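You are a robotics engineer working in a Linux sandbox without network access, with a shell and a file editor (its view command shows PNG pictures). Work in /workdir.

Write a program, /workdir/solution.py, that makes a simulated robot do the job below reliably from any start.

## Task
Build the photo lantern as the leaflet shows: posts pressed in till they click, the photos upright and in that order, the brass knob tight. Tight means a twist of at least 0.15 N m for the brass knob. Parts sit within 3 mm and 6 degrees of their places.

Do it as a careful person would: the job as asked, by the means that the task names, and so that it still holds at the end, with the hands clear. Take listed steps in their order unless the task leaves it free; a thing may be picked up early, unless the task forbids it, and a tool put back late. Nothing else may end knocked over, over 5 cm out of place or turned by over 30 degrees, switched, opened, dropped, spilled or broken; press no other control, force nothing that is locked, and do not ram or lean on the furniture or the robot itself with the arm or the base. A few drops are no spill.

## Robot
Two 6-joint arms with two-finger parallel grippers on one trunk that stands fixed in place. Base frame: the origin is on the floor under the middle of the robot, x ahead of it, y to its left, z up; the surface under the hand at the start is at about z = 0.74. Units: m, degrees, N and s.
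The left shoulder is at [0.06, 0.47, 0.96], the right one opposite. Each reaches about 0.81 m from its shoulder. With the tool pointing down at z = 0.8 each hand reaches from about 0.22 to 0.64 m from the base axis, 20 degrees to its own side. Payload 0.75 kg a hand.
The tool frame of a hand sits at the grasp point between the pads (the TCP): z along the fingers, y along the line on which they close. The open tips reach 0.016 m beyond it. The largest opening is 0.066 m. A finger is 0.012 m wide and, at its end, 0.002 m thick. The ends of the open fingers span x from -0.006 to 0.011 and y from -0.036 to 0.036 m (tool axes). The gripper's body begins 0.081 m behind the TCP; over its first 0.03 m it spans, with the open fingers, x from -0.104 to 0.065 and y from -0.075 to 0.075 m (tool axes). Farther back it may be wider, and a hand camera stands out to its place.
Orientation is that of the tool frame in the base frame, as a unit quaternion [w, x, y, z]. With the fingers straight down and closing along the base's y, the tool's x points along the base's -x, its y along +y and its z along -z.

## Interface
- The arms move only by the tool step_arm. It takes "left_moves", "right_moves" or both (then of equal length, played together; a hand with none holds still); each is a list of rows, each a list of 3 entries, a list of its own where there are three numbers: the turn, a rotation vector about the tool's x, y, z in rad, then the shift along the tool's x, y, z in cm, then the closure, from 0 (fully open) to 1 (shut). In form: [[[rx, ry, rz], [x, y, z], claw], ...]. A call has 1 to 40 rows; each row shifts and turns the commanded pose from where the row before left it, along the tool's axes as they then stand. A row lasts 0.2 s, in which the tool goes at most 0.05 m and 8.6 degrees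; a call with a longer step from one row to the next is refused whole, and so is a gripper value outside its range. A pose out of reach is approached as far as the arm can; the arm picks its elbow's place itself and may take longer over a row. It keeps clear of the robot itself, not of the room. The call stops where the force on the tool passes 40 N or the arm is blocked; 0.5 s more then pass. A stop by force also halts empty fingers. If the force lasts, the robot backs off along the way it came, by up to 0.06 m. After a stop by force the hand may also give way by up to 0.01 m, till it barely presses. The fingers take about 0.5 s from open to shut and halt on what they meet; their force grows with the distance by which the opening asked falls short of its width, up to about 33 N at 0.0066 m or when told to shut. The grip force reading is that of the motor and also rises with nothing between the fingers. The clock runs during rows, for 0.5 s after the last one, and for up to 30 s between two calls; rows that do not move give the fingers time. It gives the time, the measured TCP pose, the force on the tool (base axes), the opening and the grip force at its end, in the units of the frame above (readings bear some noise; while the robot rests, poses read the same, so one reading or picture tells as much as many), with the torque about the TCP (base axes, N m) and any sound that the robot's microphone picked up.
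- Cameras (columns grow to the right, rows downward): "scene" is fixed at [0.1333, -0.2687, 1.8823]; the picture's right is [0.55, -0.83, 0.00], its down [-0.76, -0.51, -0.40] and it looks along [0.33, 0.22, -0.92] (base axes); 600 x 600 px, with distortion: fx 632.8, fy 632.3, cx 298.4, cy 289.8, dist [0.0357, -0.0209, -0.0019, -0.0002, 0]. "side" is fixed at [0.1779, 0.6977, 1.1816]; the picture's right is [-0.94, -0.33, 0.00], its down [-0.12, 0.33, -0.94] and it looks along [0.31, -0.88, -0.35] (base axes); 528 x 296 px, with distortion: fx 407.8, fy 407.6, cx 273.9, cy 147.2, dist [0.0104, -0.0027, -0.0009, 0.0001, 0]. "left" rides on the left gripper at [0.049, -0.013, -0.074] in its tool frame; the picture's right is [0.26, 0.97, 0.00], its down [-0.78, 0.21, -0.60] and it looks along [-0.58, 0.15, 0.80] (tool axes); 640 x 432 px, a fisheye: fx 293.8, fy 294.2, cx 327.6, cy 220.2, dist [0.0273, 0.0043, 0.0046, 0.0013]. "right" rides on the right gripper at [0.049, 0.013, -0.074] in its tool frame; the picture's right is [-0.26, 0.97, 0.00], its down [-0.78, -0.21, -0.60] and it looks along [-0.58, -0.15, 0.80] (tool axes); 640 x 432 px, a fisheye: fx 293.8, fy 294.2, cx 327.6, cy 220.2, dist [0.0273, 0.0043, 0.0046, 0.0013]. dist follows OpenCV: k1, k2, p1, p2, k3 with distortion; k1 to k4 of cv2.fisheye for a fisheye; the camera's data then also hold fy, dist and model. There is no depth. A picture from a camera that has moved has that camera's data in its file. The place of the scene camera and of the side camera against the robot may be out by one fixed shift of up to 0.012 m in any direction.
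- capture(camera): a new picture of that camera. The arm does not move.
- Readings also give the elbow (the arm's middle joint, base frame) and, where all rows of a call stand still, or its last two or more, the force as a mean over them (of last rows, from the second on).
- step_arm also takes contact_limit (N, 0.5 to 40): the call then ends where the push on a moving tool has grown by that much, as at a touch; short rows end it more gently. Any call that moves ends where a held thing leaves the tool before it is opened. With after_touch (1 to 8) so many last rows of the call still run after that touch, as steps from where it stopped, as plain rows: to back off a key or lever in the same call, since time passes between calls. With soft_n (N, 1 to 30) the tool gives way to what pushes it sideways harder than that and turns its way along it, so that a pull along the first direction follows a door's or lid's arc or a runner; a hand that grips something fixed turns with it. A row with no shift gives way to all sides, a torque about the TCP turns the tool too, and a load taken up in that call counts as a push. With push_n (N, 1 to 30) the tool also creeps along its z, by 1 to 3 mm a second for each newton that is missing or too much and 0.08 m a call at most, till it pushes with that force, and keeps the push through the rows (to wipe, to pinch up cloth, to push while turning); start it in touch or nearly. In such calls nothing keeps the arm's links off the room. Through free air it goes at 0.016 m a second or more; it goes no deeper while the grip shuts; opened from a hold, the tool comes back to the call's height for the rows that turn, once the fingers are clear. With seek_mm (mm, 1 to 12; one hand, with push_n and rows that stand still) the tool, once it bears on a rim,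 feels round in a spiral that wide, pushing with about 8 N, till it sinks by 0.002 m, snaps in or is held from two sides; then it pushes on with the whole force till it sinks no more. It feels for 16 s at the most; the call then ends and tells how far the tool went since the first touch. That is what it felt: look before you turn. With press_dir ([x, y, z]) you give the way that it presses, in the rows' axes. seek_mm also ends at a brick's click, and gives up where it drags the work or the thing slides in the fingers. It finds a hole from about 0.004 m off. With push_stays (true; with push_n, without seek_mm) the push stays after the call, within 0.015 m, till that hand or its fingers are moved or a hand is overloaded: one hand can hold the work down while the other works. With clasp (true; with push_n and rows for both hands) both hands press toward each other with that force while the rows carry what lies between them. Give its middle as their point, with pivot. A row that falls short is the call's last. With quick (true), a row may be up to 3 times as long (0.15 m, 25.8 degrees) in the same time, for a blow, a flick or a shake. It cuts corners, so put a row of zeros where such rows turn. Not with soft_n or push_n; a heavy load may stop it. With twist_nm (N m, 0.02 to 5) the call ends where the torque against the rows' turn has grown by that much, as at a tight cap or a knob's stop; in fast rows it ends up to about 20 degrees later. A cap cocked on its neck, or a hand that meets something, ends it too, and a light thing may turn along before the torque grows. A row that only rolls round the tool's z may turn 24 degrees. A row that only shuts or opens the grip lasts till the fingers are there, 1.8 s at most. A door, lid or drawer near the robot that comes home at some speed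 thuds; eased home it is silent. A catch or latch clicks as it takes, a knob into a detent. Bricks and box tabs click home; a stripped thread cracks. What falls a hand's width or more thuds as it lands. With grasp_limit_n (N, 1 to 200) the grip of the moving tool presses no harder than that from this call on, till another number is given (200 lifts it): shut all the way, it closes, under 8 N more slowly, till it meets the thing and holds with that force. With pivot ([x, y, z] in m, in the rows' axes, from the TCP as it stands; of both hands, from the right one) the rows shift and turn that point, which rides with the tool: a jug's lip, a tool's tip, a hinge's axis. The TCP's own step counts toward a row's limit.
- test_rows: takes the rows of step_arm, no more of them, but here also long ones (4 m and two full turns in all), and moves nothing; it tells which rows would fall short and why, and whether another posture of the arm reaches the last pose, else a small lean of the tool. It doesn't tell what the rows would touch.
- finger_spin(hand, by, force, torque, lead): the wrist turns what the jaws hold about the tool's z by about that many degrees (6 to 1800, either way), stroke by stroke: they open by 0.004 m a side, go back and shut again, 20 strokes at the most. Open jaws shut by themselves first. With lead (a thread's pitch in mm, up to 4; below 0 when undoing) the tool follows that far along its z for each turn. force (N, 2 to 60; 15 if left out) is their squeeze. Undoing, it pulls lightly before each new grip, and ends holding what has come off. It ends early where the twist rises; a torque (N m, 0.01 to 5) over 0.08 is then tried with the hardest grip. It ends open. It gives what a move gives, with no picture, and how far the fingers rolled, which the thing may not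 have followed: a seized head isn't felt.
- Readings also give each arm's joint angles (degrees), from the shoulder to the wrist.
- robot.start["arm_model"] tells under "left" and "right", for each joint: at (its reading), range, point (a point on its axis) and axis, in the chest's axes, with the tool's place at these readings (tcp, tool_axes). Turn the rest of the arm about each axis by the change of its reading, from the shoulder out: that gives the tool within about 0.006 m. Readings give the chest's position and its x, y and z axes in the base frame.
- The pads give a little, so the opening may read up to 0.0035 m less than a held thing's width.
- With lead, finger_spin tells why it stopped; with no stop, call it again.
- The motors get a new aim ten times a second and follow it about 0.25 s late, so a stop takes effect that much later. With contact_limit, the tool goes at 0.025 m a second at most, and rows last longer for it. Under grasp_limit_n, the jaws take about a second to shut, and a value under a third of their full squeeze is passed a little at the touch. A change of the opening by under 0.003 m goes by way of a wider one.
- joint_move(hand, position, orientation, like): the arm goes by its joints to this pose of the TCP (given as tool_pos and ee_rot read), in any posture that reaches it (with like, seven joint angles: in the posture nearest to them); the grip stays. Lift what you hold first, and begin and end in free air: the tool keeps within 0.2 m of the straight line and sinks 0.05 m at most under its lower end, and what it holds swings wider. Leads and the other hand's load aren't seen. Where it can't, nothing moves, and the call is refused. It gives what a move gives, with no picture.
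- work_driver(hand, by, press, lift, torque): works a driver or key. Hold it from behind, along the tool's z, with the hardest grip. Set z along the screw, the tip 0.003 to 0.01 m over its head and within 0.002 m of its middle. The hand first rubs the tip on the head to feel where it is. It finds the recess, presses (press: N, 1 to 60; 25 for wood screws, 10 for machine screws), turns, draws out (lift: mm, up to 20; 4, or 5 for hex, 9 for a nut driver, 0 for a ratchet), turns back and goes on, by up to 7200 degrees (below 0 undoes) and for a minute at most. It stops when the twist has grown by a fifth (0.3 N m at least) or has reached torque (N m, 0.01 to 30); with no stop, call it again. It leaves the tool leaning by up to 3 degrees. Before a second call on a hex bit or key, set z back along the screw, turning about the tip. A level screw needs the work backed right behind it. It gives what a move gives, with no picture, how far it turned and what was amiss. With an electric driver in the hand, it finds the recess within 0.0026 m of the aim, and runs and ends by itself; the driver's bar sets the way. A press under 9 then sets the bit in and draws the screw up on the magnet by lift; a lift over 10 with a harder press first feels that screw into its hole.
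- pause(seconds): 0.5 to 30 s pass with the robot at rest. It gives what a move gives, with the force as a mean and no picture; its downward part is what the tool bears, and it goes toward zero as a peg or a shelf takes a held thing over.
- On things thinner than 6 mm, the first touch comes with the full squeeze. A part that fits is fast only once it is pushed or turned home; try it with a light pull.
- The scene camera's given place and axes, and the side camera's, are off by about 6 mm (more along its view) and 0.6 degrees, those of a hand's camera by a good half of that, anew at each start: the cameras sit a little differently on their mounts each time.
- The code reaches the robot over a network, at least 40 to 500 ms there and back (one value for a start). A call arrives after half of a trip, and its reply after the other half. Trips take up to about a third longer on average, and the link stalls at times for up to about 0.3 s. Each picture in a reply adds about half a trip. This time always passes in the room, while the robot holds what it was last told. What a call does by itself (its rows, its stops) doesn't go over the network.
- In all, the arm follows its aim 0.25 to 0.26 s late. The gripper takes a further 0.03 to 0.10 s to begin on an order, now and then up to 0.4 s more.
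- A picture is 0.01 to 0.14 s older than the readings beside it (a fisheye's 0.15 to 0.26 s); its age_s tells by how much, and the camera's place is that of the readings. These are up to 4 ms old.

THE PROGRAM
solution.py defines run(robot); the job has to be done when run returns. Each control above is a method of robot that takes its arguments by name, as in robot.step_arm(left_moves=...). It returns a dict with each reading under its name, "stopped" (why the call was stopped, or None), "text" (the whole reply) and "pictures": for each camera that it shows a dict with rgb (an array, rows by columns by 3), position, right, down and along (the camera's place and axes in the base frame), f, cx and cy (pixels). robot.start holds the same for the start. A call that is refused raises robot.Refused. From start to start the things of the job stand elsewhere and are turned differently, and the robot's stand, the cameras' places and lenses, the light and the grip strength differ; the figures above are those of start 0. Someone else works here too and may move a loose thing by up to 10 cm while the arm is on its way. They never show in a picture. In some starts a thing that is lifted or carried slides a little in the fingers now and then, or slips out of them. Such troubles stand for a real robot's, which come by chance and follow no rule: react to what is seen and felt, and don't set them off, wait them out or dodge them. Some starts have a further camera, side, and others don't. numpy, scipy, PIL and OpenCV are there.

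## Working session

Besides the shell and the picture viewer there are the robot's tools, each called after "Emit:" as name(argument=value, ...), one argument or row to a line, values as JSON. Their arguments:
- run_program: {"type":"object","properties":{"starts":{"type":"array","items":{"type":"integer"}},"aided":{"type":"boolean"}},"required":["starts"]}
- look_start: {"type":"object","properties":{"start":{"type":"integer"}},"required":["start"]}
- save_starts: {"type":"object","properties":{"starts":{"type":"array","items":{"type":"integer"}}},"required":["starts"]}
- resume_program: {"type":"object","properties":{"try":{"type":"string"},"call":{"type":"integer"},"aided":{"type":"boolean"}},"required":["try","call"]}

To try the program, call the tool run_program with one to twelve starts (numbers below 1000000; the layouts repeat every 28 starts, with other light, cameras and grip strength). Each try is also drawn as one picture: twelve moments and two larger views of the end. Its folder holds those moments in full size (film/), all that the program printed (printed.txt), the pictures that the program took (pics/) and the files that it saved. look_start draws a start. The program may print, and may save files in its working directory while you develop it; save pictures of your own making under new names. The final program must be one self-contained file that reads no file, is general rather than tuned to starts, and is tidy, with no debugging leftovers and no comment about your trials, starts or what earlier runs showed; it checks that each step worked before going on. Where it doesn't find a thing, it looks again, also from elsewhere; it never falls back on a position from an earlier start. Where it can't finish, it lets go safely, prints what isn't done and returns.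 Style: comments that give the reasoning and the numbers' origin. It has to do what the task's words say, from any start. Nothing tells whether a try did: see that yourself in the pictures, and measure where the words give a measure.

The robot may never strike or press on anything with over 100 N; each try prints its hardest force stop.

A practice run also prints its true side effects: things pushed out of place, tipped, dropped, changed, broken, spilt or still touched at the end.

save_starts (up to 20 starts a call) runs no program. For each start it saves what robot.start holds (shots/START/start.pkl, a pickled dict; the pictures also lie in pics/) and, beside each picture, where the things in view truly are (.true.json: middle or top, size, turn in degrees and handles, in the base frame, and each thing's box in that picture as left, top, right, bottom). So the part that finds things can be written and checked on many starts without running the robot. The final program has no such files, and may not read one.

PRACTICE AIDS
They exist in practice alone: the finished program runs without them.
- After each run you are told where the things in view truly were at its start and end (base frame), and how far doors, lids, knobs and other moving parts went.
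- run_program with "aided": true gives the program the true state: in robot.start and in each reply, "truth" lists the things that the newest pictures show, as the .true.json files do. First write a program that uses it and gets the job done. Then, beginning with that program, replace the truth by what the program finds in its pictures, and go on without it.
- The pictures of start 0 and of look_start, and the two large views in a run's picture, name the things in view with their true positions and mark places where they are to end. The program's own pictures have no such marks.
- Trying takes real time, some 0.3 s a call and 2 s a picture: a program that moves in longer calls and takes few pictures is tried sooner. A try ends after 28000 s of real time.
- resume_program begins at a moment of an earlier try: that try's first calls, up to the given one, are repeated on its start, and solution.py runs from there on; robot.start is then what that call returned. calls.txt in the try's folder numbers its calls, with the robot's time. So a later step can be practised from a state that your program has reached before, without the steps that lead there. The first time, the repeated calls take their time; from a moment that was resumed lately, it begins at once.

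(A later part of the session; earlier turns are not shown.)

View /workdir/tmp/a.png

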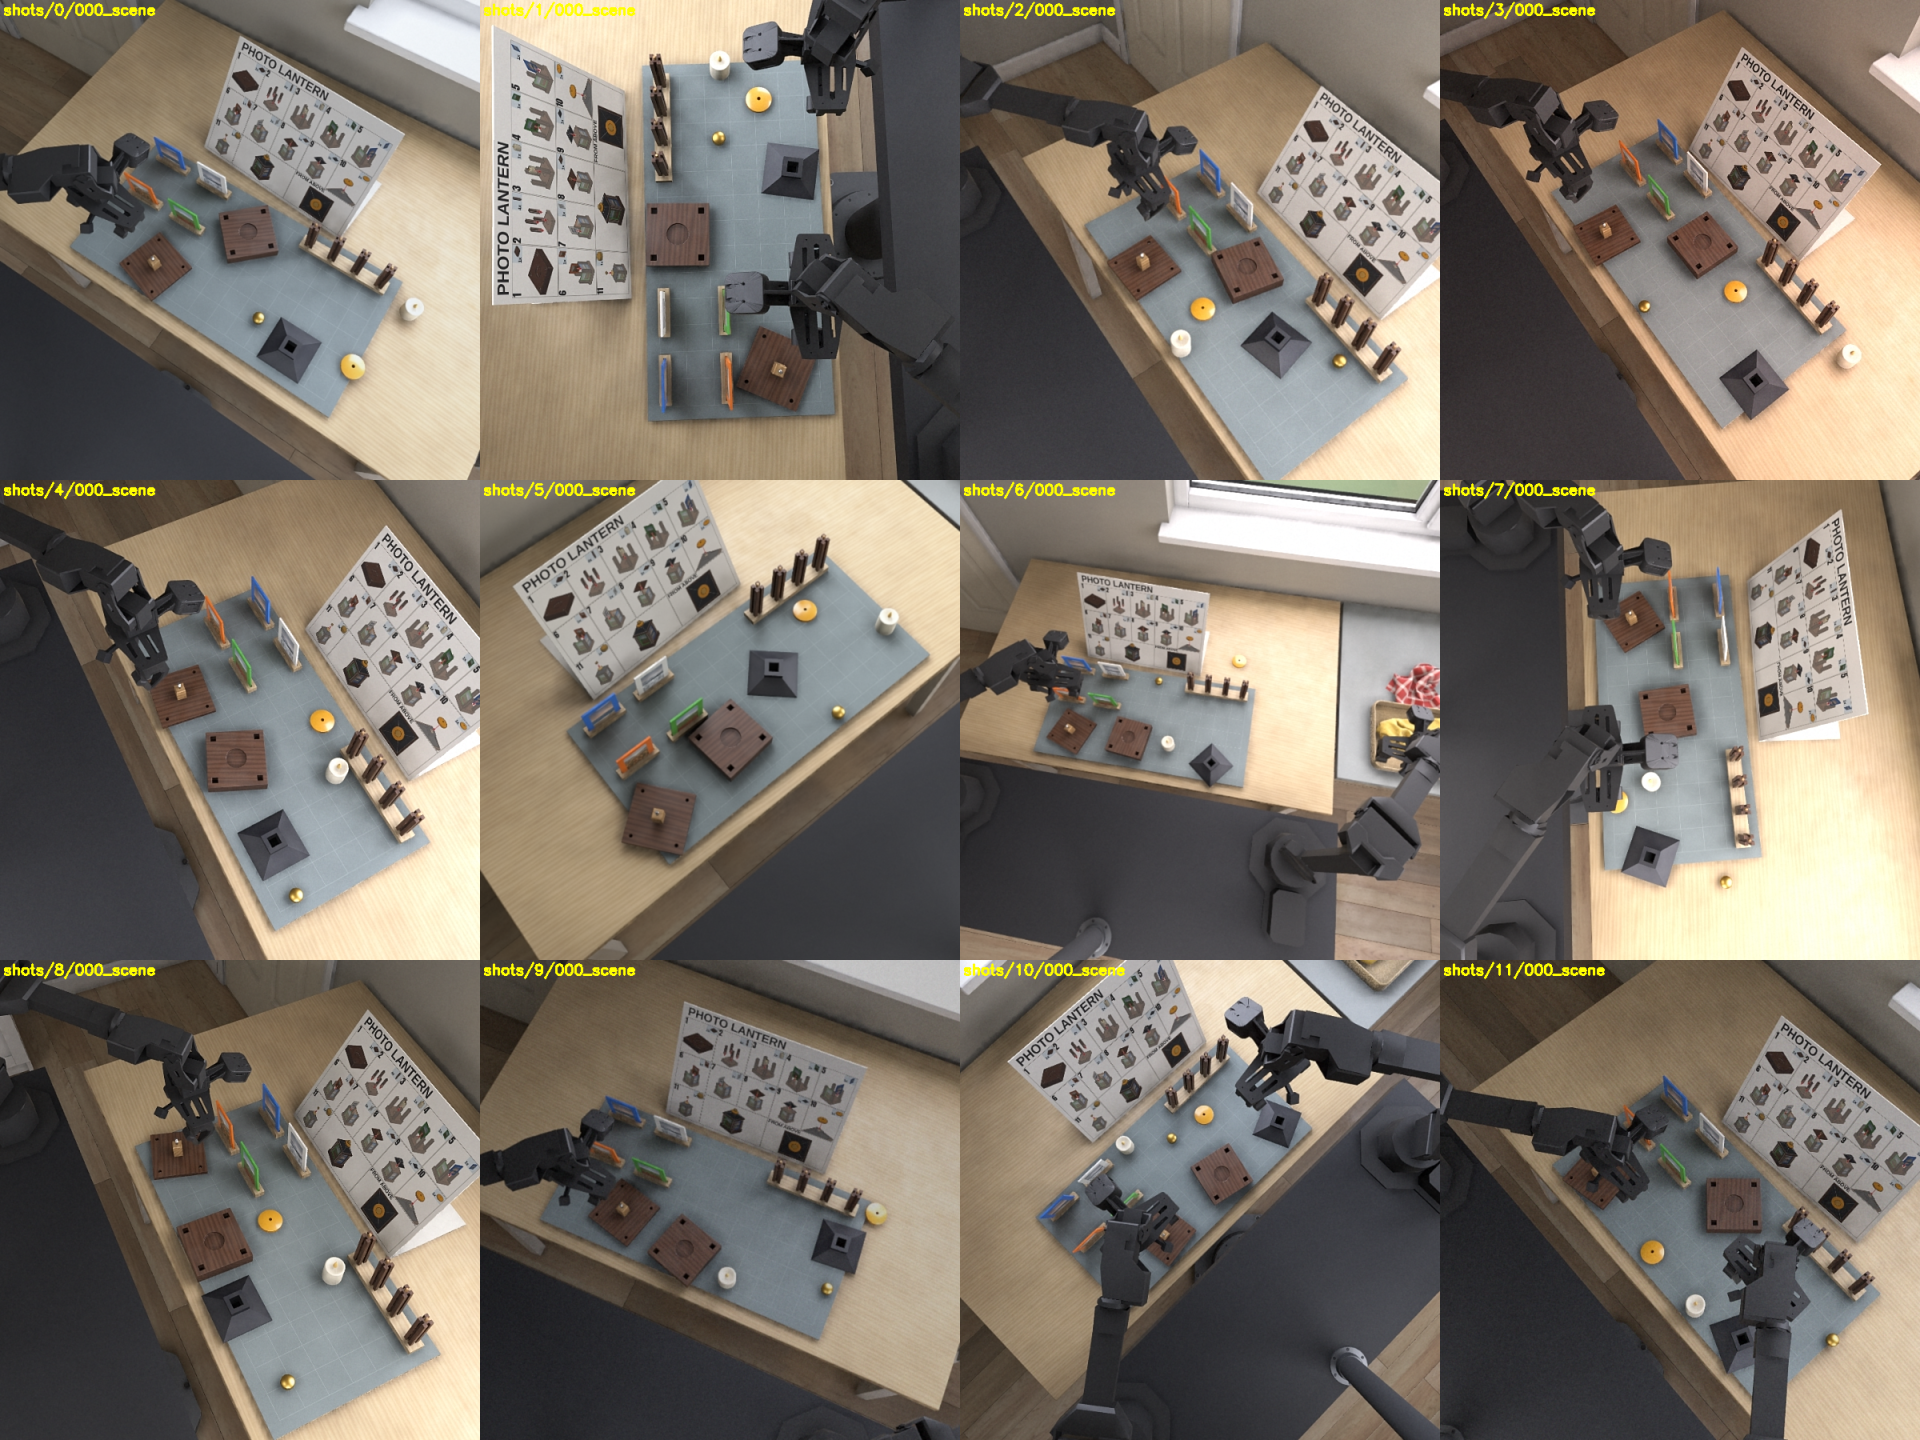

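```bash
cd /workdir; cat > dev/tr.py <<'E'
import json,glob,pickle
def truth(s):
    th={}
    posts=set()
    for f in glob.glob(f'/workdir/shots/{s}/pics/*.true.json'):
        for t in json.load(open(f))['things']:
            if t['name']=='grooved post': posts.add((*t['centre'],t['yaw']))
            else: th[t['name']]=t
    return th,sorted(posts)
def start(s): return pickle.load(open(f'/workdir/shots/{s}/start.pkl','rb'))
E
python3 - <<'E'
import sys; sys.path.insert(0,'dev')
from tr import *
for s in range(40):
    th,posts=truth(s)
    d=start(s); p=d['pictures']
    print(s,d['chest position'],d['arm_model']['left']['point'][1],d['arm_model']['right']['point'][1],d['left_tool_pos'],d['right_tool_pos'],p['scene']['position'],p['scene']['f'],p['left']['f'],'side' in p and p['side']['position'])
for s in range(40):
    th,posts=truth(s)
    def g(n):
        t=th.get(n)
        return '%s %.3f %.3f %.3f %4d'%(n.split()[-1][:4],*t['centre'][:2],t['foot_top_z'][0],t['yaw']) if t else n+' none'
    print(s,' | '.join(g(n) for n in ['lantern project board','weighted lantern base','roof deck','pitched roof','roof cowl','brass knob','flameless votive','spring photo']),posts[-1])
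E
```

```text
0 [-0.0001, 0.0, 0.96] [0.06, 0.47, 0.0] [0.06, -0.47, 0.0] [0.3291, 0.1312, 1.0453] [0.3115, -0.7332, 1.044] [ 0.1333 -0.2687  1.8823] 632.8 293.8 [0.1779 0.6977 1.1816]
1 [0.0, 0.0001, 0.9599] [0.06, 0.47, 0.0] [0.06, -0.47, 0.0] [0.3697, 0.1958, 1.0246] [0.3344, -0.1165, 1.0176] [0.4941 0.1942 1.7353] 629.3 293.8 [ 0.0472 -0.9835  1.3398]
2 [-0.0001, 0.0001, 0.9598] [0.06, 0.47, 0.0] [0.06, -0.47, 0.0] [0.3406, 0.0974, 1.0102] [0.3106, -0.7324, 0.9936] [ 0.0805 -0.479   1.8331] 698.2 293.8 [0.3475 0.719  1.1873]
3 [-0.0001, 0.0001, 0.9602] [0.06, 0.47, 0.0] [0.06, -0.47, 0.0] [0.2791, 0.0805, 1.088] [0.3105, -0.7343, 1.054] [ 0.1322 -0.4478  1.8704] 645.7 293.8 [-0.294   0.3941  1.3117]
4 [0.0001, -0.0, 0.96] [0.06, 0.47, 0.0] [0.06, -0.47, 0.0] [0.2732, 0.0985, 1.0721] [0.3296, -0.715, 1.0523] [ 0.1842 -0.3907  1.8919] 727.9 293.8 [-0.1186  0.9737  1.3914]
5 [0.0001, 0.0, 0.9601] [0.06, 0.47, 0.0] [0.06, -0.47, 0.0] [0.3147, 0.7308, 1.0732] [0.3383, -0.704, 1.0229] [0.0771 0.3334 2.0103] 813.1 293.8 [-0.0827  1.0488  1.1785]
6 [-0.0, 0.0, 0.96] [0.06, 0.47, 0.0] [0.06, -0.47, 0.0] [0.3697, 0.1961, 1.018] [0.3481, -0.689, 0.957] [ 0.0614 -0.2235  1.85  ] 430.8 293.8 [0.333  0.7256 1.3098]
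7 [0.0001, -0.0001, 0.9598] [0.06, 0.47, 0.0] [0.06, -0.47, 0.0] [0.3206, 0.1509, 1.055] [0.3209, -0.1506, 1.0657] [ 0.4244 -0.2361  1.7816] 550.1 293.8 [0.0399 0.7071 1.2753]
8 [0.0001, -0.0003, 0.9601] [0.06, 0.47, 0.0] [0.06, -0.47, 0.0] [0.3754, 0.1845, 0.9909] [0.3484, -0.6895, 0.9876] [ 0.1603 -0.466   1.8414] 728.9 293.8 [ 0.0498 -1.0617  1.127 ]
9 [0.0001, 0.0002, 0.9599] [0.06, 0.47, 0.0] [0.06, -0.47, 0.0] [0.323, 0.1448, 1.0596] [0.3096, -0.7323, 0.9816] [ 0.0557 -0.2592  2.2312] 826.0 293.8 [0.0937 0.7025 1.1051]
10 [-0.0, 0.0001, 0.96] [0.06, 0.47, 0.0] [0.06, -0.47, 0.0] [0.3412, 0.0947, 1.0089] [0.3685, -0.2508, 1.0842] [0.287  0.0145 1.7641] 472.5 293.8 [ 0.0437 -0.7802  1.2168]
11 [0.0001, 0.0001, 0.96] [0.06, 0.47, 0.0] [0.06, -0.47, 0.0] [0.3299, 0.1294, 1.0196] [0.3774, -0.1805, 1.0117] [ 0.1341 -0.2628  2.0604] 766.5 293.8 [ 0.2174 -0.7982  1.1425]
12 [0.0001, -0.0, 0.9601] [0.06, 0.47, 0.0] [0.06, -0.47, 0.0] [0.3397, 0.2448, 1.0745] [0.345, -0.0795, 1.0271] [ 0.111  -0.3034  2.0026] 819.4 293.8 [0.0178 0.7216 1.2286]
13 [-0.0001, 0.0002, 0.96] [0.06, 0.47, 0.0] [0.06, -0.47, 0.0] [0.3642, 0.2067, 1.0475] [0.3474, -0.6927, 1.0252] [ 0.1034 -0.3864  1.847 ] 644.2 293.8 [-0.2441  0.4815  1.3058]
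14 [0.0, 0.0, 0.9599] [0.06, 0.47, 0.0] [0.06, -0.47, 0.0] [0.366, 0.2033, 1.0117] [0.3627, -0.6732, 1.063] [ 0.0886 -0.392   1.8571] 645.4 293.8 [0.1631 0.7949 1.184 ]
15 [-0.0001, -0.0002, 0.9601] [0.06, 0.47, 0.0] [0.06, -0.47, 0.0] [0.3353, 0.2502, 1.0796] [0.3631, -0.6706, 1.0389] [ 0.0534 -0.3351  1.8865] 729.5 293.8 [0.0311 0.8622 1.0831]
16 [-0.0, -0.0, 0.9601] [0.06, 0.47, 0.0] [0.06, -0.47, 0.0] [0.3369, 0.1096, 1.0493] [0.3451, -0.2362, 1.0975] [ 0.4048 -0.2607  1.7537] 566.7 293.8 [ 0.169  -0.8818  1.189 ]
17 [-0.0, 0.0, 0.9601] [0.06, 0.47, 0.0] [0.06, -0.47, 0.0] [0.3201, 0.1519, 1.0627] [0.3186, -0.7246, 0.9966] [-0.0717 -0.3785  2.171 ] 826.0 293.8 [-0.0643  0.977   1.2936]
18 [-0.0002, 0.0001, 0.96] [0.06, 0.47, 0.0] [0.06, -0.47, 0.0] [0.4193, 0.7645, 0.999] [0.3092, -0.7315, 0.9594] [ 0.0715 -0.0931  2.0581] 826.0 293.8 [ 0.5221 -1.0966  1.3256]
19 [-0.0, -0.0001, 0.96] [0.06, 0.47, 0.0] [0.06, -0.47, 0.0] [0.3655, 0.2027, 1.0315] [0.3281, -0.7133, 0.9827] [ 0.147  -0.257   1.9095] 729.2 293.8 [0.4248 0.7872 1.1153]
20 [0.0, -0.0001, 0.9599] [0.06, 0.47, 0.0] [0.06, -0.47, 0.0] [0.3535, 0.6833, 1.0089] [0.2949, -0.7465, 1.0116] [ 0.0431 -0.2355  2.0167] 789.5 293.8 [ 0.5814 -1.117   1.2987]
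21 [-0.0, -0.0001, 0.9602] [0.06, 0.47, 0.0] [0.06, -0.47, 0.0] [0.3768, 0.1824, 1.0077] [0.3904, -0.1492, 0.9703] [ 0.1266 -0.1533  2.0907] 745.6 293.8 [0.1643 0.7807 1.2035]
22 [-0.0, 0.0002, 0.9601] [0.06, 0.47, 0.0] [0.06, -0.47, 0.0] [0.322, 0.1479, 1.0096] [0.3207, -0.7252, 1.0638] [ 0.0872 -0.1368  1.8539] 591.4 293.8 [ 0.0173 -1.0779  1.1098]
23 [-0.0, 0.0001, 0.9601] [0.06, 0.47, 0.0] [0.06, -0.47, 0.0] [0.3219, 0.1479, 1.0257] [0.3458, -0.0752, 0.9907] [ 0.2201 -0.1506  1.7589] 560.9 293.8 [ 0.0954 -0.8101  1.0735]
24 [0.0001, -0.0, 0.9601] [0.06, 0.47, 0.0] [0.06, -0.47, 0.0] [0.3578, 0.2158, 1.0458] [0.3696, -0.6585, 0.9936] [ 0.1765 -0.3732  1.8809] 607.8 293.8 [0.3144 0.8965 1.1118]
25 [-0.0001, -0.0, 0.9598] [0.06, 0.47, 0.0] [0.06, -0.47, 0.0] [0.373, 0.1888, 1.0236] [0.3453, -0.6926, 0.9803] [ 0.0807 -0.3577  1.8746] 692.6 293.8 [0.2502 0.8128 1.2274]
26 [-0.0, -0.0001, 0.96] [0.06, 0.47, 0.0] [0.06, -0.47, 0.0] [0.3564, 0.2186, 1.0423] [0.3411, -0.7005, 1.0322] [ 0.2237 -0.3768  2.26  ] 826.0 293.8 [0.1488 0.8136 1.0753]
27 [-0.0001, 0.0, 0.9601] [0.06, 0.47, 0.0] [0.06, -0.47, 0.0] [0.265, 0.1178, 1.0821] [0.3242, -0.723, 1.0861] [ 0.1767 -0.3511  1.8976] 720.4 293.8 [0.2586 0.7638 1.1689]
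28 [-0.0001, 0.0001, 0.9599] [0.06, 0.47, 0.0] [0.06, -0.47, 0.0] [0.3417, 0.7014, 1.0658] [0.3258, -0.1387, 1.0036] [-0.      0.1191  2.2857] 582.7 293.8 [-0.0895  0.9967  1.2761]
29 [-0.0001, 0.0, 0.9599] [0.06, 0.47, 0.0] [0.06, -0.47, 0.0] [0.3398, 0.2444, 1.0739] [0.3586, -0.6733, 0.9571] [ 0.1139 -0.3303  1.8648] 481.9 293.8 [0.2226 0.8113 1.1809]
30 [0.0, 0.0001, 0.9598] [0.06, 0.47, 0.0] [0.06, -0.47, 0.0] [0.4147, 0.1915, 0.9711] [0.3123, -0.7346, 1.0809] [ 0.034  -0.1518  1.8485] 769.6 293.8 [-0.1255 -1.0347  1.1633]
31 [0.0001, 0.0001, 0.96] [0.06, 0.47, 0.0] [0.06, -0.47, 0.0] [0.3389, 0.102, 1.0396] [0.3531, -0.2244, 1.0668] [ 0.1078 -0.3538  2.1172] 776.9 293.8 [ 0.1565 -0.9015  1.2256]
32 [0.0002, 0.0, 0.9599] [0.06, 0.47, 0.0] [0.06, -0.47, 0.0] [0.3309, 0.1266, 1.0351] [0.3285, -0.7141, 1.0088] [ 0.2036 -0.1146  1.9133] 702.2 293.8 [0.2163 0.7595 1.1903]
33 [0.0, 0.0001, 0.9599] [0.06, 0.47, 0.0] [0.06, -0.47, 0.0] [0.3132, 0.7287, 1.0024] [0.338, -0.7042, 1.0174] [1.056e-01 1.800e-03 2.053e+00] 826.0 293.8 [0.5454 1.0799 1.3657]
34 [-0.0001, 0.0001, 0.9601] [0.06, 0.47, 0.0] [0.06, -0.47, 0.0] [0.2934, 0.1988, 1.0972] [0.348, -0.6894, 0.9768] [ 0.0837 -0.1084  1.8571] 636.1 293.8 [ 0.8459 -1.0494  1.0674]
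35 [-0.0001, -0.0002, 0.9599] [0.06, 0.47, 0.0] [0.06, -0.47, 0.0] [0.3139, 0.1649, 1.078] [0.4168, -0.7669, 0.9868] [ 0.4403 -0.4603  1.9245] 668.5 293.8 [0.1063 0.7464 1.1563]
36 [-0.0003, -0.0, 0.96] [0.06, 0.47, 0.0] [0.06, -0.47, 0.0] [0.3596, 0.2138, 1.0069] [0.3475, -0.6888, 0.9632] [ 0.1538 -0.3279  1.8754] 676.9 293.8 [0.7152 0.7197 1.2327]
37 [-0.0, -0.0, 0.9601] [0.06, 0.47, 0.0] [0.06, -0.47, 0.0] [0.3369, 0.108, 1.0362] [0.3109, -0.7331, 1.017] [ 0.2528 -0.2935  1.9124] 666.9 293.8 [-0.2851 -1.8062  1.2245]
38 [-0.0, 0.0001, 0.96] [0.06, 0.47, 0.0] [0.06, -0.47, 0.0] [0.3349, 0.1161, 1.038] [0.3857, -0.2535, 1.0544] [0.229  0.0604 1.7524] 614.5 293.8 [-0.0584  1.364   1.5047]
39 [0.0002, 0.0001, 0.9601] [0.06, 0.47, 0.0] [0.06, -0.47, 0.0] [0.3087, 0.174, 1.0959] [0.3379, -0.7073, 1.0709] [ 0.1426 -0.4552  1.8454] 717.9 293.8 [-0.2029  0.9266  1.3649]
0 boar 0.470 -0.035 0.740  -90 | base 0.547 -0.025 0.749  -47 | deck 0.366 0.113 0.749   75 | roof 0.370 -0.245 0.749  -90 | cowl 0.412 -0.377 0.749 -135 | knob 0.390 -0.153 0.749  114 | voti 0.590 -0.426 0.740 -114 | phot 0.492 0.115 0.749  -90 (0.605, -0.16, 0.812, -90.0)
1 boar 0.456 0.064 0.740  -89 | base 0.565 0.069 0.749  -91 | deck 0.382 0.324 0.749   66 | roof 0.342 -0.056 0.749  171 | cowl 0.400 -0.203 0.749  -12 | knob 0.482 -0.123 0.749   85 | voti 0.477 -0.267 0.749  -44 | phot 0.477 0.215 0.749  -89 (0.595, -0.239, 0.812, -89.0)
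2 boar 0.460 -0.041 0.740  -91 | base 0.519 -0.018 0.749   77 | deck 0.340 0.126 0.749    3 | roof 0.464 -0.188 0.749  -78 | cowl 0.387 -0.037 0.749  144 | knob 0.540 -0.290 0.749  132 | voti 0.300 -0.082 0.749 -129 | phot 0.484 0.108 0.749  -91 (0.593, -0.168, 0.812, -91.0)
3 boar 0.470 -0.035 0.740  -90 | base 0.510 -0.035 0.749  -90 | deck 0.343 0.126 0.749   -4 | roof 0.404 -0.354 0.749   90 | cowl 0.502 -0.172 0.749  -78 | knob 0.313 -0.081 0.749  -10 | voti 0.599 -0.429 0.740   64 | phot 0.492 0.115 0.749  -90 (0.605, -0.16, 0.812, -90.0)
4 boar 0.465 0.012 0.740  -89 | base 0.380 -0.016 0.749  157 | deck 0.343 0.175 0.749   -7 | roof 0.368 -0.200 0.749  -89 | cowl 0.587 -0.016 0.749 -175 | knob 0.359 -0.304 0.749  119 | voti 0.550 -0.132 0.749   -4 | phot 0.485 0.162 0.749  -89 (0.605, -0.291, 0.812, -89.0)
5 lantern project board none | base 0.413 0.067 0.749  -84 | deck 0.378 0.274 0.749 -141 | roof 0.475 -0.098 0.749  137 | cowl 0.544 -0.249 0.749 -111 | knob 0.321 -0.142 0.749   76 | voti 0.407 -0.357 0.749  -90 | phot 0.494 0.114 0.749  -90 (0.608, -0.341, 0.812, -90.0)
6 lantern project board none | base 0.338 0.059 0.749  174 | deck 0.333 0.257 0.749 -109 | roof 0.299 -0.222 0.749  -38 | cowl 0.698 -0.263 0.740 -148 | knob 0.562 0.008 0.749  -19 | voti 0.339 -0.073 0.749  138 | phot 0.442 0.165 0.749  -90 (0.555, -0.11, 0.812, -90.0)
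7 boar 0.420 0.015 0.740  -90 | base 0.410 0.006 0.749 -175 | deck 0.339 0.253 0.749 -151 | roof 0.349 -0.313 0.749 -112 | cowl 0.279 -0.188 0.749  -28 | knob 0.510 -0.380 0.740 -132 | voti 0.362 -0.152 0.749 -175 | phot 0.442 0.165 0.749  -90 (0.555, -0.11, 0.812, -90.0)
8 boar 0.470 0.015 0.740  -90 | base 0.355 0.048 0.749  -92 | deck 0.377 0.297 0.749   73 | roof 0.339 -0.091 0.749  -90 | cowl 0.486 0.052 0.749 -143 | knob 0.361 -0.260 0.749   55 | voti 0.541 -0.112 0.749   46 | phot 0.492 0.165 0.749  -90 (0.605, -0.11, 0.812, -90.0)
9 lantern project board none | base 0.359 -0.031 0.749   73 | deck 0.389 0.139 0.749  165 | roof 0.512 -0.351 0.749  -85 | cowl 0.620 -0.404 0.738  -62 | knob 0.406 -0.360 0.749 -171 | voti 0.337 -0.146 0.749 -142 | phot 0.492 0.115 0.749  -90 (0.605, -0.16, 0.812, -90.0)
10 boar 0.420 -0.035 0.740  -90 | base 0.328 -0.117 0.749  -12 | deck 0.320 0.101 0.749   98 | roof 0.321 -0.324 0.749 -156 | cowl 0.477 -0.199 0.749   17 | knob 0.491 -0.091 0.749   49 | voti 0.561 0.011 0.749  156 | phot 0.442 0.115 0.749  -90 (0.555, -0.16, 0.812, -90.0)
11 boar 0.468 0.006 0.740  -91 | base 0.537 0.004 0.749 -132 | deck 0.362 0.264 0.749 -169 | roof 0.347 -0.220 0.749  -23 | cowl 0.333 0.045 0.749   48 | knob 0.487 -0.343 0.749  103 | voti 0.321 -0.106 0.749  108 | phot 0.492 0.156 0.749  -91 (0.601, -0.121, 0.812, -91.0)
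12 boar 0.420 0.065 0.740  -90 | base 0.460 0.065 0.749  -90 | deck 0.363 0.311 0.749   97 | roof 0.318 -0.209 0.749  180 | cowl 0.348 0.132 0.749 -152 | knob 0.340 -0.064 0.749 -178 | voti 0.423 -0.166 0.749  -85 | phot 0.442 0.215 0.749  -90 (0.555, -0.06, 0.812, -90.0)
13 boar 0.470 -0.035 0.740  -90 | base 0.371 0.116 0.749   85 | deck 0.385 0.286 0.749 -158 | roof 0.423 -0.310 0.749  157 | cowl 0.517 -0.191 0.749   82 | knob 0.336 -0.033 0.749   26 | voti 0.399 -0.028 0.749 -176 | phot 0.492 0.115 0.749  -90 (0.605, -0.16, 0.812, -90.0)
14 boar 0.470 0.065 0.740  -90 | base 0.372 0.059 0.749 -160 | deck 0.404 0.310 0.749  -13 | roof 0.343 -0.189 0.749 -164 | cowl 0.466 -0.208 0.749 -104 | knob 0.468 -0.060 0.749  111 | voti 0.631 -0.308 0.738  -70 | phot 0.492 0.215 0.749  -90 (0.605, -0.06, 0.812, -90.0)
15 lantern project board none | base 0.461 -0.047 0.749    2 | deck 0.336 0.386 0.749 -135 | roof 0.343 -0.184 0.749 -170 | cowl 0.277 0.159 0.749   88 | knob 0.312 0.060 0.749 -177 | voti 0.489 0.261 0.749  -95 | phot 0.442 0.265 0.749  -90 (0.555, -0.01, 0.812, -90.0)
16 boar 0.420 -0.085 0.740  -90 | base 0.409 -0.101 0.749   75 | deck 0.345 0.149 0.749   40 | roof 0.308 -0.394 0.749  105 | cowl 0.278 -0.169 0.749  -13 | knob 0.414 -0.389 0.749  150 | voti 0.416 -0.304 0.749 -133 | phot 0.442 0.065 0.749  -90 (0.555, -0.21, 0.812, -90.0)
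17 lantern project board none | base 0.547 -0.027 0.749   77 | deck 0.363 0.219 0.749   97 | roof 0.346 -0.287 0.749 -176 | cowl 0.483 -0.401 0.738  126 | knob 0.339 -0.091 0.749  -43 | voti 0.418 -0.118 0.749  167 | phot 0.492 0.115 0.749  -90 (0.605, -0.16, 0.812, -90.0)
18 lantern project board none | base 0.407 -0.028 0.749  137 | deck 0.359 0.133 0.749   88 | roof 0.359 -0.293 0.749   92 | cowl 0.712 -0.364 0.740  -52 | knob 0.476 -0.359 0.749   38 | voti 0.624 0.021 0.749  150 | phot 0.492 0.115 0.749  -90 (0.605, -0.16, 0.812, -90.0)
19 lantern project board none | base 0.510 0.000 0.749  -14 | deck 0.339 0.140 0.749  -62 | roof 0.441 -0.357 0.740    3 | cowl 0.276 -0.030 0.749  104 | knob 0.268 -0.113 0.749  134 | voti 0.326 -0.264 0.749 -102 | phot 0.443 0.169 0.749  -91 (0.552, -0.108, 0.812, -91.0)
20 lantern project board none | base 0.383 -0.056 0.749  -64 | deck 0.403 0.163 0.749  -19 | roof 0.361 -0.226 0.749  -92 | cowl 0.464 -0.281 0.749   -7 | knob 0.304 -0.340 0.749  155 | voti 0.539 -0.386 0.749  -40 | phot 0.492 0.065 0.749  -90 (0.605, -0.21, 0.812, -90.0)
21 boar 0.463 -0.033 0.740  -91 | base 0.540 -0.016 0.749 -173 | deck 0.377 0.287 0.749  -50 | roof 0.340 0.029 0.749   31 | cowl 0.330 -0.273 0.749 -151 | knob 0.426 -0.100 0.749 -120 | voti 0.362 -0.168 0.749 -105 | phot 0.487 0.117 0.749  -91 (0.596, -0.159, 0.812, -91.0)
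22 boar 0.470 -0.035 0.740  -90 | base 0.560 -0.042 0.749  -52 | deck 0.399 0.253 0.749 -103 | roof 0.335 -0.111 0.749  -91 | cowl 0.638 -0.434 0.740   65 | knob 0.442 -0.193 0.749   79 | voti 0.539 0.156 0.749 -104 | phot 0.492 0.115 0.749  -90 (0.605, -0.16, 0.812, -90.0)
23 boar 0.420 0.015 0.740  -90 | base 0.341 0.081 0.749   -9 | deck 0.321 0.243 0.749   14 | roof 0.458 -0.312 0.749  175 | cowl 0.361 -0.311 0.749    4 | knob 0.671 -0.230 0.740 -165 | voti 0.324 -0.078 0.749  164 | phot 0.442 0.165 0.749  -90 (0.555, -0.11, 0.812, -90.0)
24 lantern project board none | base 0.360 0.091 0.749   71 | deck 0.391 0.376 0.749   50 | roof 0.362 -0.091 0.749  -81 | cowl 0.732 -0.273 0.740   21 | knob 0.473 -0.148 0.749 -118 | voti 0.518 -0.329 0.740  -76 | phot 0.492 0.215 0.749  -90 (0.605, -0.06, 0.812, -90.0)
25 lantern project board none | base 0.505 0.013 0.749  -19 | deck 0.354 0.345 0.749   -6 | roof 0.340 -0.198 0.749  -90 | cowl 0.343 0.077 0.749 -122 | knob 0.283 -0.010 0.749   92 | voti 0.283 -0.291 0.749 -174 | phot 0.442 0.165 0.749  -90 (0.555, -0.11, 0.812, -90.0)
26 boar 0.420 0.015 0.740  -90 | base 0.416 -0.012 0.749  -88 | deck 0.343 0.308 0.749   52 | roof 0.425 -0.158 0.749 -119 | cowl 0.351 -0.301 0.749   41 | knob 0.669 -0.252 0.740   99 | voti 0.302 0.072 0.749 -180 | phot 0.442 0.165 0.749  -90 (0.555, -0.11, 0.812, -90.0)
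27 boar 0.466 0.011 0.740  -89 | base 0.373 -0.078 0.749  -95 | deck 0.366 0.219 0.749  -89 | roof 0.403 -0.217 0.749 -171 | cowl 0.612 -0.008 0.749  125 | knob 0.527 -0.112 0.749    1 | voti 0.417 0.056 0.749  142 | phot 0.485 0.162 0.749  -89 (0.608, -0.291, 0.812, -89.0)
28 boar 0.470 -0.035 0.740  -90 | base 0.547 -0.025 0.749  -47 | deck 0.366 0.113 0.749   75 | roof 0.370 -0.245 0.749  -90 | cowl 0.412 -0.377 0.749 -135 | knob 0.390 -0.153 0.749  114 | voti 0.590 -0.426 0.740 -114 | phot 0.492 0.115 0.749  -90 (0.605, -0.16, 0.812, -90.0)
29 lantern project board none | base 0.565 0.069 0.749  -91 | deck 0.382 0.324 0.749   66 | roof 0.342 -0.056 0.749  171 | cowl 0.400 -0.203 0.749  -12 | knob 0.482 -0.123 0.749   85 | voti 0.477 -0.267 0.749  -44 | phot 0.477 0.215 0.749  -89 (0.595, -0.239, 0.812, -89.0)
30 boar 0.460 -0.042 0.740  -91 | base 0.519 -0.018 0.749   77 | deck 0.340 0.126 0.749    2 | roof 0.464 -0.188 0.749  -78 | cowl 0.387 -0.037 0.749  144 | knob 0.540 -0.290 0.749  132 | voti 0.300 -0.082 0.749 -129 | phot 0.484 0.108 0.749  -91 (0.593, -0.168, 0.812, -91.0)
31 boar 0.470 -0.035 0.740  -90 | base 0.510 -0.035 0.749  -90 | deck 0.343 0.126 0.749   -4 | roof 0.404 -0.354 0.749   90 | cowl 0.502 -0.172 0.749  -78 | knob 0.313 -0.081 0.749  -10 | voti 0.599 -0.429 0.740   64 | phot 0.492 0.115 0.749  -90 (0.605, -0.16, 0.812, -90.0)
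32 boar 0.465 0.012 0.740  -89 | base 0.380 -0.016 0.749  157 | deck 0.343 0.175 0.749   -7 | roof 0.368 -0.200 0.749  -89 | cowl 0.587 -0.016 0.749 -175 | knob 0.359 -0.304 0.749  119 | voti 0.550 -0.132 0.749   -4 | phot 0.485 0.162 0.749  -89 (0.605, -0.291, 0.812, -89.0)
33 lantern project board none | base 0.413 0.067 0.749  -84 | deck 0.378 0.274 0.749 -141 | roof 0.475 -0.099 0.749  137 | cowl 0.544 -0.249 0.749 -111 | knob 0.321 -0.142 0.749   76 | voti 0.406 -0.357 0.749  -90 | phot 0.494 0.113 0.749  -90 (0.607, -0.161, 0.812, -90.0)
34 lantern project board none | base 0.338 0.059 0.749  174 | deck 0.333 0.257 0.749 -109 | roof 0.299 -0.222 0.749  -38 | cowl 0.697 -0.263 0.740 -148 | knob 0.562 0.008 0.749  -19 | voti 0.339 -0.073 0.749  138 | phot 0.442 0.165 0.749  -90 (0.555, -0.11, 0.812, -90.0)
35 lantern project board none | base 0.410 0.006 0.749 -175 | deck 0.339 0.253 0.749 -151 | roof 0.349 -0.313 0.749 -112 | cowl 0.279 -0.188 0.749  -28 | knob 0.510 -0.380 0.740 -132 | voti 0.362 -0.152 0.749 -175 | phot 0.442 0.165 0.749  -90 (0.555, -0.11, 0.812, -90.0)
36 boar 0.470 0.015 0.740  -90 | base 0.355 0.048 0.749  -92 | deck 0.377 0.297 0.749   73 | roof 0.339 -0.091 0.749  -90 | cowl 0.486 0.052 0.749 -143 | knob 0.361 -0.260 0.749   55 | voti 0.541 -0.112 0.749   46 | phot 0.492 0.165 0.749  -90 (0.605, -0.11, 0.812, -90.0)
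37 boar 0.470 -0.035 0.740  -90 | base 0.359 -0.031 0.749   73 | deck 0.389 0.139 0.749  165 | roof 0.512 -0.351 0.749  -85 | cowl 0.620 -0.404 0.738  -62 | knob 0.406 -0.360 0.749 -171 | voti 0.337 -0.146 0.749 -142 | phot 0.492 0.115 0.749  -90 (0.605, -0.16, 0.812, -90.0)
38 boar 0.420 -0.035 0.740  -90 | base 0.328 -0.117 0.749  -12 | deck 0.320 0.101 0.749   98 | roof 0.321 -0.324 0.749 -156 | cowl 0.477 -0.199 0.749   17 | knob 0.491 -0.091 0.749   49 | voti 0.561 0.011 0.749  156 | phot 0.442 0.115 0.749  -90 (0.555, -0.16, 0.812, -90.0)
39 lantern project board none | base 0.537 0.004 0.749 -132 | deck 0.362 0.264 0.749 -169 | roof 0.348 -0.220 0.749  -23 | cowl 0.333 0.045 0.749   48 | knob 0.487 -0.343 0.749  103 | voti 0.321 -0.106 0.749  108 | phot 0.492 0.156 0.749  -91 (0.601, -0.12, 0.812, -91.0)
```

```bash
cd /workdir; cat > dev/lib0.py <<'E'
import numpy as np, pickle, time
from scipy.spatial.transform import Rotation as Rot
def quat_R(q): return Rot.from_quat([q[1],q[2],q[3],q[0]]).as_matrix()
def Rz(d): return Rot.from_euler('z',d,degrees=True).as_matrix()
def Ry(d): return Rot.from_euler('y',d,degrees=True).as_matrix()
def Rx(d): return Rot.from_euler('x',d,degrees=True).as_matrix()
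DOWN=np.diag([-1.,1,-1])
def down(yaw=0,pitch=0): return Rz(yaw)@Ry(-pitch)@DOWN
class Bot:
    def __init__(s,robot):
        s.r=robot; s.last=robot.start; s.claw={'left':0.,'right':0.}; s.log=[]; s.shots=[]
    def pose(s,h): return np.array(s.last[h+'_tool_pos']),quat_R(s.last[h+'_ee_rot'])
    def call(s,name,**k):
        o=getattr(s.r,name)(**k)
        if 'left_tool_pos' in o: s.last=o
        s.log.append((name,k,{a:b for a,b in o.items() if a!='pictures'}))
        return o
    def rows(s,p0,R0,p,R,claw,step=0.04,deg=8):
        rv=Rot.from_matrix(R0.T@R).as_rotvec()
        n=max(1,int(np.ceil(max(np.linalg.norm(p-p0)/step,np.degrees(np.linalg.norm(rv))/deg))))
        out=[];Rc=R0;dR=Rot.from_rotvec(rv/n).as_matrix()
        for i in range(n):
            out.append([list(rv/n),list(Rc.T@(p-p0)/n*100),claw]);Rc=Rc@dR
        return out
    def go(s,h,p,R,**k):
        p0,R0=s.pose(h)
        rows=s.rows(p0,R0,np.array(p),R,s.claw[h])
        o=s.call('step_arm',**{h+'_moves':rows},**k)
        p1,R1=s.pose(h)
        print('go',h,np.round(p,3),'err mm',np.round((p1-p)*1000,1),'deg',np.round(np.degrees(Rot.from_matrix(R1@R.T).as_rotvec()),2),o['stopped'],o['t'],o[h+'_contact_force'],list(o.get('pictures',{})))
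        return o
    def snap(s,c):
        o=s.call('capture',camera=c)
        s.shots.append((c,o['pictures'][c],{a:b for a,b in s.last.items() if a!='pictures'},o.get('truth')))
        return o
    def save(s):
        pickle.dump((s.log,s.shots),open('rec.pkl','wb'))
E
cat dev/lib0.py > solution.py; cat >> solution.py <<'E'
def run(robot):
    b=Bot(robot)
    print([a for a in dir(robot) if not a.startswith('_')])
    try:
        o=b.go('left',[0.50,0.10,1.05],down(-10,20)); print(o['text']); print(o.keys())
        o=b.snap('left'); print(o['text']); print(o.keys())
        z=[[[0,0,0],[0,0,0],0]]
        for i in range(3):
            o=b.call('step_arm',left_moves=z); print(o['left_tool_pos'],o['left_ee_rot'],o['t'])
        for y,yaw in ((0.14,0),(0.04,-10),(-0.06,-20)):
            b.go('left',[0.68,y,1.02],down(yaw,25)); b.snap('left')
            b.go('left',[0.66,y,0.94],down(yaw,25)); b.snap('left')
            b.go('left',[0.66,y,1.02],down(yaw,25))
        b.go('left',[0.5,0.0,1.0],down(-30,0));b.snap('left')
        b.go('left',[0.52,-0.02,0.84],down(-45,0));b.snap('left')
        b.go('left',[0.50,0.0,0.95],down(-45,0))
        b.go('left',[0.35,0.115,0.95],down(0,0))
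        b.go('left',[0.35,0.115,0.85],down(0,0));b.snap('left')
        b.go('left',[0.44,0.115,0.83],down(0,10));b.snap('left')
        b.go('left',[0.40,0.115,1.0],down(0,0))
        b.go('left',[0.33,0.45,1.05],down(0,0))
        b.go('right',[0.45,-0.3,1.0],down(0,0));b.snap('right')
        b.go('right',[0.59,-0.22,0.91],down(0,0));b.snap('right')
        b.go('right',[0.56,-0.22,0.84],down(0,10));b.snap('right')
        b.go('right',[0.56,-0.22,0.80],down(0,20));b.snap('right')
        b.go('right',[0.5,-0.22,0.9],down(0,0))
        b.go('right',[0.37,-0.153,0.80],down(0,10));b.snap('right')
        b.go('right',[0.35,-0.245,0.83],down(0,0));b.snap('right')
        b.go('right',[0.39,-0.377,0.80],down(0,10));b.snap('right')
        b.go('right',[0.55,-0.426,0.82],down(0,10));b.snap('right')
        b.go('right',[0.45,-0.426,1.0],down(0,0));b.snap('scene')
    finally: b.save()
E
```

```text
(no output)
```

Emit:
run_program(
  starts=[0],
  aided=true,
)

```text
start 0: the program ran to its end; ended at 44 s after 51 calls; force stops 0; side effects: none; picture: runs/003_start0/film.png
truly, at the start (base frame, m): weighted lantern base middle [0.547, -0.025, 0.764], turned -47.0 degrees; flameless votive middle [0.59, -0.426, 0.773], turned -114.0 degrees; spring photo middle [0.492, 0.115, 0.799], turned -90.0 degrees; summer photo middle [0.607, 0.24, 0.799], turned -90.0 degrees; autumn photo middle [0.492, 0.24, 0.799], turned -90.0 degrees; winter photo middle [0.607, 0.115, 0.799], turned -90.0 degrees; roof deck middle [0.366, 0.113, 0.78], turned 75.0 degrees; pitched roof middle [0.37, -0.245, 0.766], turned -90.0 degrees; roof cowl middle [0.412, -0.377, 0.755], turned -135.0 degrees; grooved post middle [0.605, -0.16, 0.812], turned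 -90.0 degrees; grooved post middle [0.605, -0.22, 0.812], turned -90.0 degrees; grooved post middle [0.605, -0.28, 0.812], turned -90.0 degrees; grooved post middle [0.605, -0.34, 0.812], turned -90.0 degrees; brass knob middle [0.39, -0.153, 0.759], turned 114.0 degrees; lantern project board middle [0.47, -0.035, 0.751], turned -90.0 degrees; yellow baby t-shirt middle [0.553, -0.928, 0.765], its own corners (two of the hem, then the upper outer ends) [[0.509, -0.907, 0.746], [0.541, -0.911, 0.747], [0.491, -0.898, 0.748], [0.584, -0.982, 0.746]], the middle of its top edge [0.561, -0.859, 0.747], 28% lying open
truly, at the end (base frame, m): weighted lantern base middle [0.547, -0.025, 0.764], turned -47.0 degrees; flameless votive middle [0.59, -0.426, 0.773], turned -114.0 degrees; spring photo middle [0.492, 0.115, 0.799], turned -90.0 degrees; summer photo middle [0.607, 0.24, 0.799], turned -90.0 degrees; autumn photo middle [0.492, 0.24, 0.799], turned -90.0 degrees; winter photo middle [0.607, 0.115, 0.799], turned -90.0 degrees; roof deck middle [0.366, 0.113, 0.78], turned 75.0 degrees; pitched roof middle [0.37, -0.245, 0.766], turned -90.0 degrees; roof cowl middle [0.412, -0.377, 0.755], turned -135.0 degrees; grooved post middle [0.605, -0.16, 0.812], turned -90.0 degrees; grooved post middle [0.605, -0.22, 0.812], turned -90.0 degrees; grooved post middle [0.605, -0.28, 0.812], turned -90.0 degrees; grooved post middle [0.605, -0.34, 0.812], turned -90.0 degrees; brass knob middle [0.39, -0.153, 0.759], turned 114.0 degrees
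.9, -0.5, 0.9] []
go left [0.66 0.04 0.94] err mm [-83.4  79.3  64.7] deg [0.56 3.04 4.43] None 10.0 [0.4, -0.1, 0.6] []
go left [0.66 0.04 1.02] err mm [-83.1  78.8 -17. ] deg [0.59 3.03 4.32] None 11.0 [0.2, 0.2, 0.4] []
go left [ 0.68 -0.06  1.02] err mm [-103.1  178.8  -17.2] deg [ 0.85  2.98 14.31] None 11.8 [0.2, -0.2, 0.1] []
go left [ 0.66 -0.06  0.94] err mm [-81.  177.2  57.5] deg [ 0.83  2.85 14.31] None 13.0 [0.4, -1.1, -1.2] []
go left [ 0.66 -0.06  1.02] err mm [-82.5 178.2 -23.3] deg [ 1.29  3.24 14.16] None 14.0 [-0.5, 1.1, -1.3] []
go left [0.5 0.  1. ] err mm [ 77.3 116.8  -6.1] deg [ -6.12 -20.6   23.54] None 14.8 [0.6, -0.9, -0.8] []
go left [ 0.52 -0.02  0.84] err mm [ 52.8 130.3 145.3] deg [ -8.43 -18.82  36.23] None 15.9 [2.3, -1.1, -0.4] []
go left [0.5  0.   0.95] err mm [ 68.2 110.4  40.8] deg [ -8.2  -18.26  35.21] None 16.9 [-0.4, -0.3, 1.1] []
go left [0.35  0.115 0.95 ] err mm [ 3.9 -1.9 -8. ] deg [ 0.34 -0.34 -0.23] None 18.9 [4.0, -4.0, 0.2] []
go left [0.35  0.115 0.85 ] err mm [ 0.  -4.9 17.7] deg [-1.49 -1.15  0.23] None 20.1 [0.9, -1.1, 1.1] []
go left [0.44  0.115 0.83 ] err mm [-8.1  4.3 -5.8] deg [0.45 1.05 0.15] None 21.6 [-2.8, 3.3, -0.1] []
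go left [0.4   0.115 1.   ] err mm [  4.   -0.9 -19.6] deg [1.6  0.57 0.  ] None 23.4 [-0.2, 1.1, -1.8] []
go left [0.33 0.45 1.05] err mm [ 1.  -0.6  6.2] deg [-2.29 -0.69  0.  ] None 25.9 [3.2, 0.8, 2.0] []
go right [ 0.45 -0.3   1.  ] err mm [-0.6 -4.3  0.5] deg [-0.8   0.11 -0.34] None 28.9 [-4.8, -2.3, -1.6] []
go right [ 0.59 -0.22  0.91] err mm [0.6 2.7 4.6] deg [ 0.11 -0.57  0.11] None 30.9 [-2.5, -1.5, 0.5] []
go right [ 0.56 -0.22  0.84] err mm [ -5.7  -5.8 -24.7] deg [-1.51  3.12  0.21] None 32.5 [6.4, 4.0, -2.0] []
go right [ 0.56 -0.22  0.8 ] err mm [2.1 2.4 2. ] deg [ 0.04 -0.62 -0.23] None 33.9 [5.4, 3.3, -1.9] []
go right [ 0.5  -0.22  0.9 ] err mm [-3.7 -1.3 -5.6] deg [ 0.   -0.57  0.34] None 35.4 [-0.5, -0.2, -1.6] []
go right [ 0.37  -0.153  0.8  ] err mm [ 5.2  2.6 12.5] deg [ 0.04 -0.67 -0.46] None 37.0 [1.1, 4.0, -1.7] []
go right [ 0.35  -0.245  0.83 ] err mm [-1.   2.3 -2.4] deg [ 0.57 -0.46  0.57] None 38.6 [2.8, 2.7, -2.3] []
go right [ 0.39  -0.377  0.8  ] err mm [2.7 2.  1.6] deg [ 0.25  0.48 -0.21] None 40.3 [3.0, 1.7, -1.0] []
go right [ 0.55  -0.426  0.82 ] err mm [-3.6 -1.6  7.2] deg [ 0.71 -1.02 -0.17] None 42.1 [-4.6, -0.3, 0.1] []
go right [ 0.45  -0.426  1.   ] err mm [  0.8   0.5 -12.8] deg [-0.34  1.72  0.23] None 44.1 [-0.6, -0.7, -1.6] []
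```

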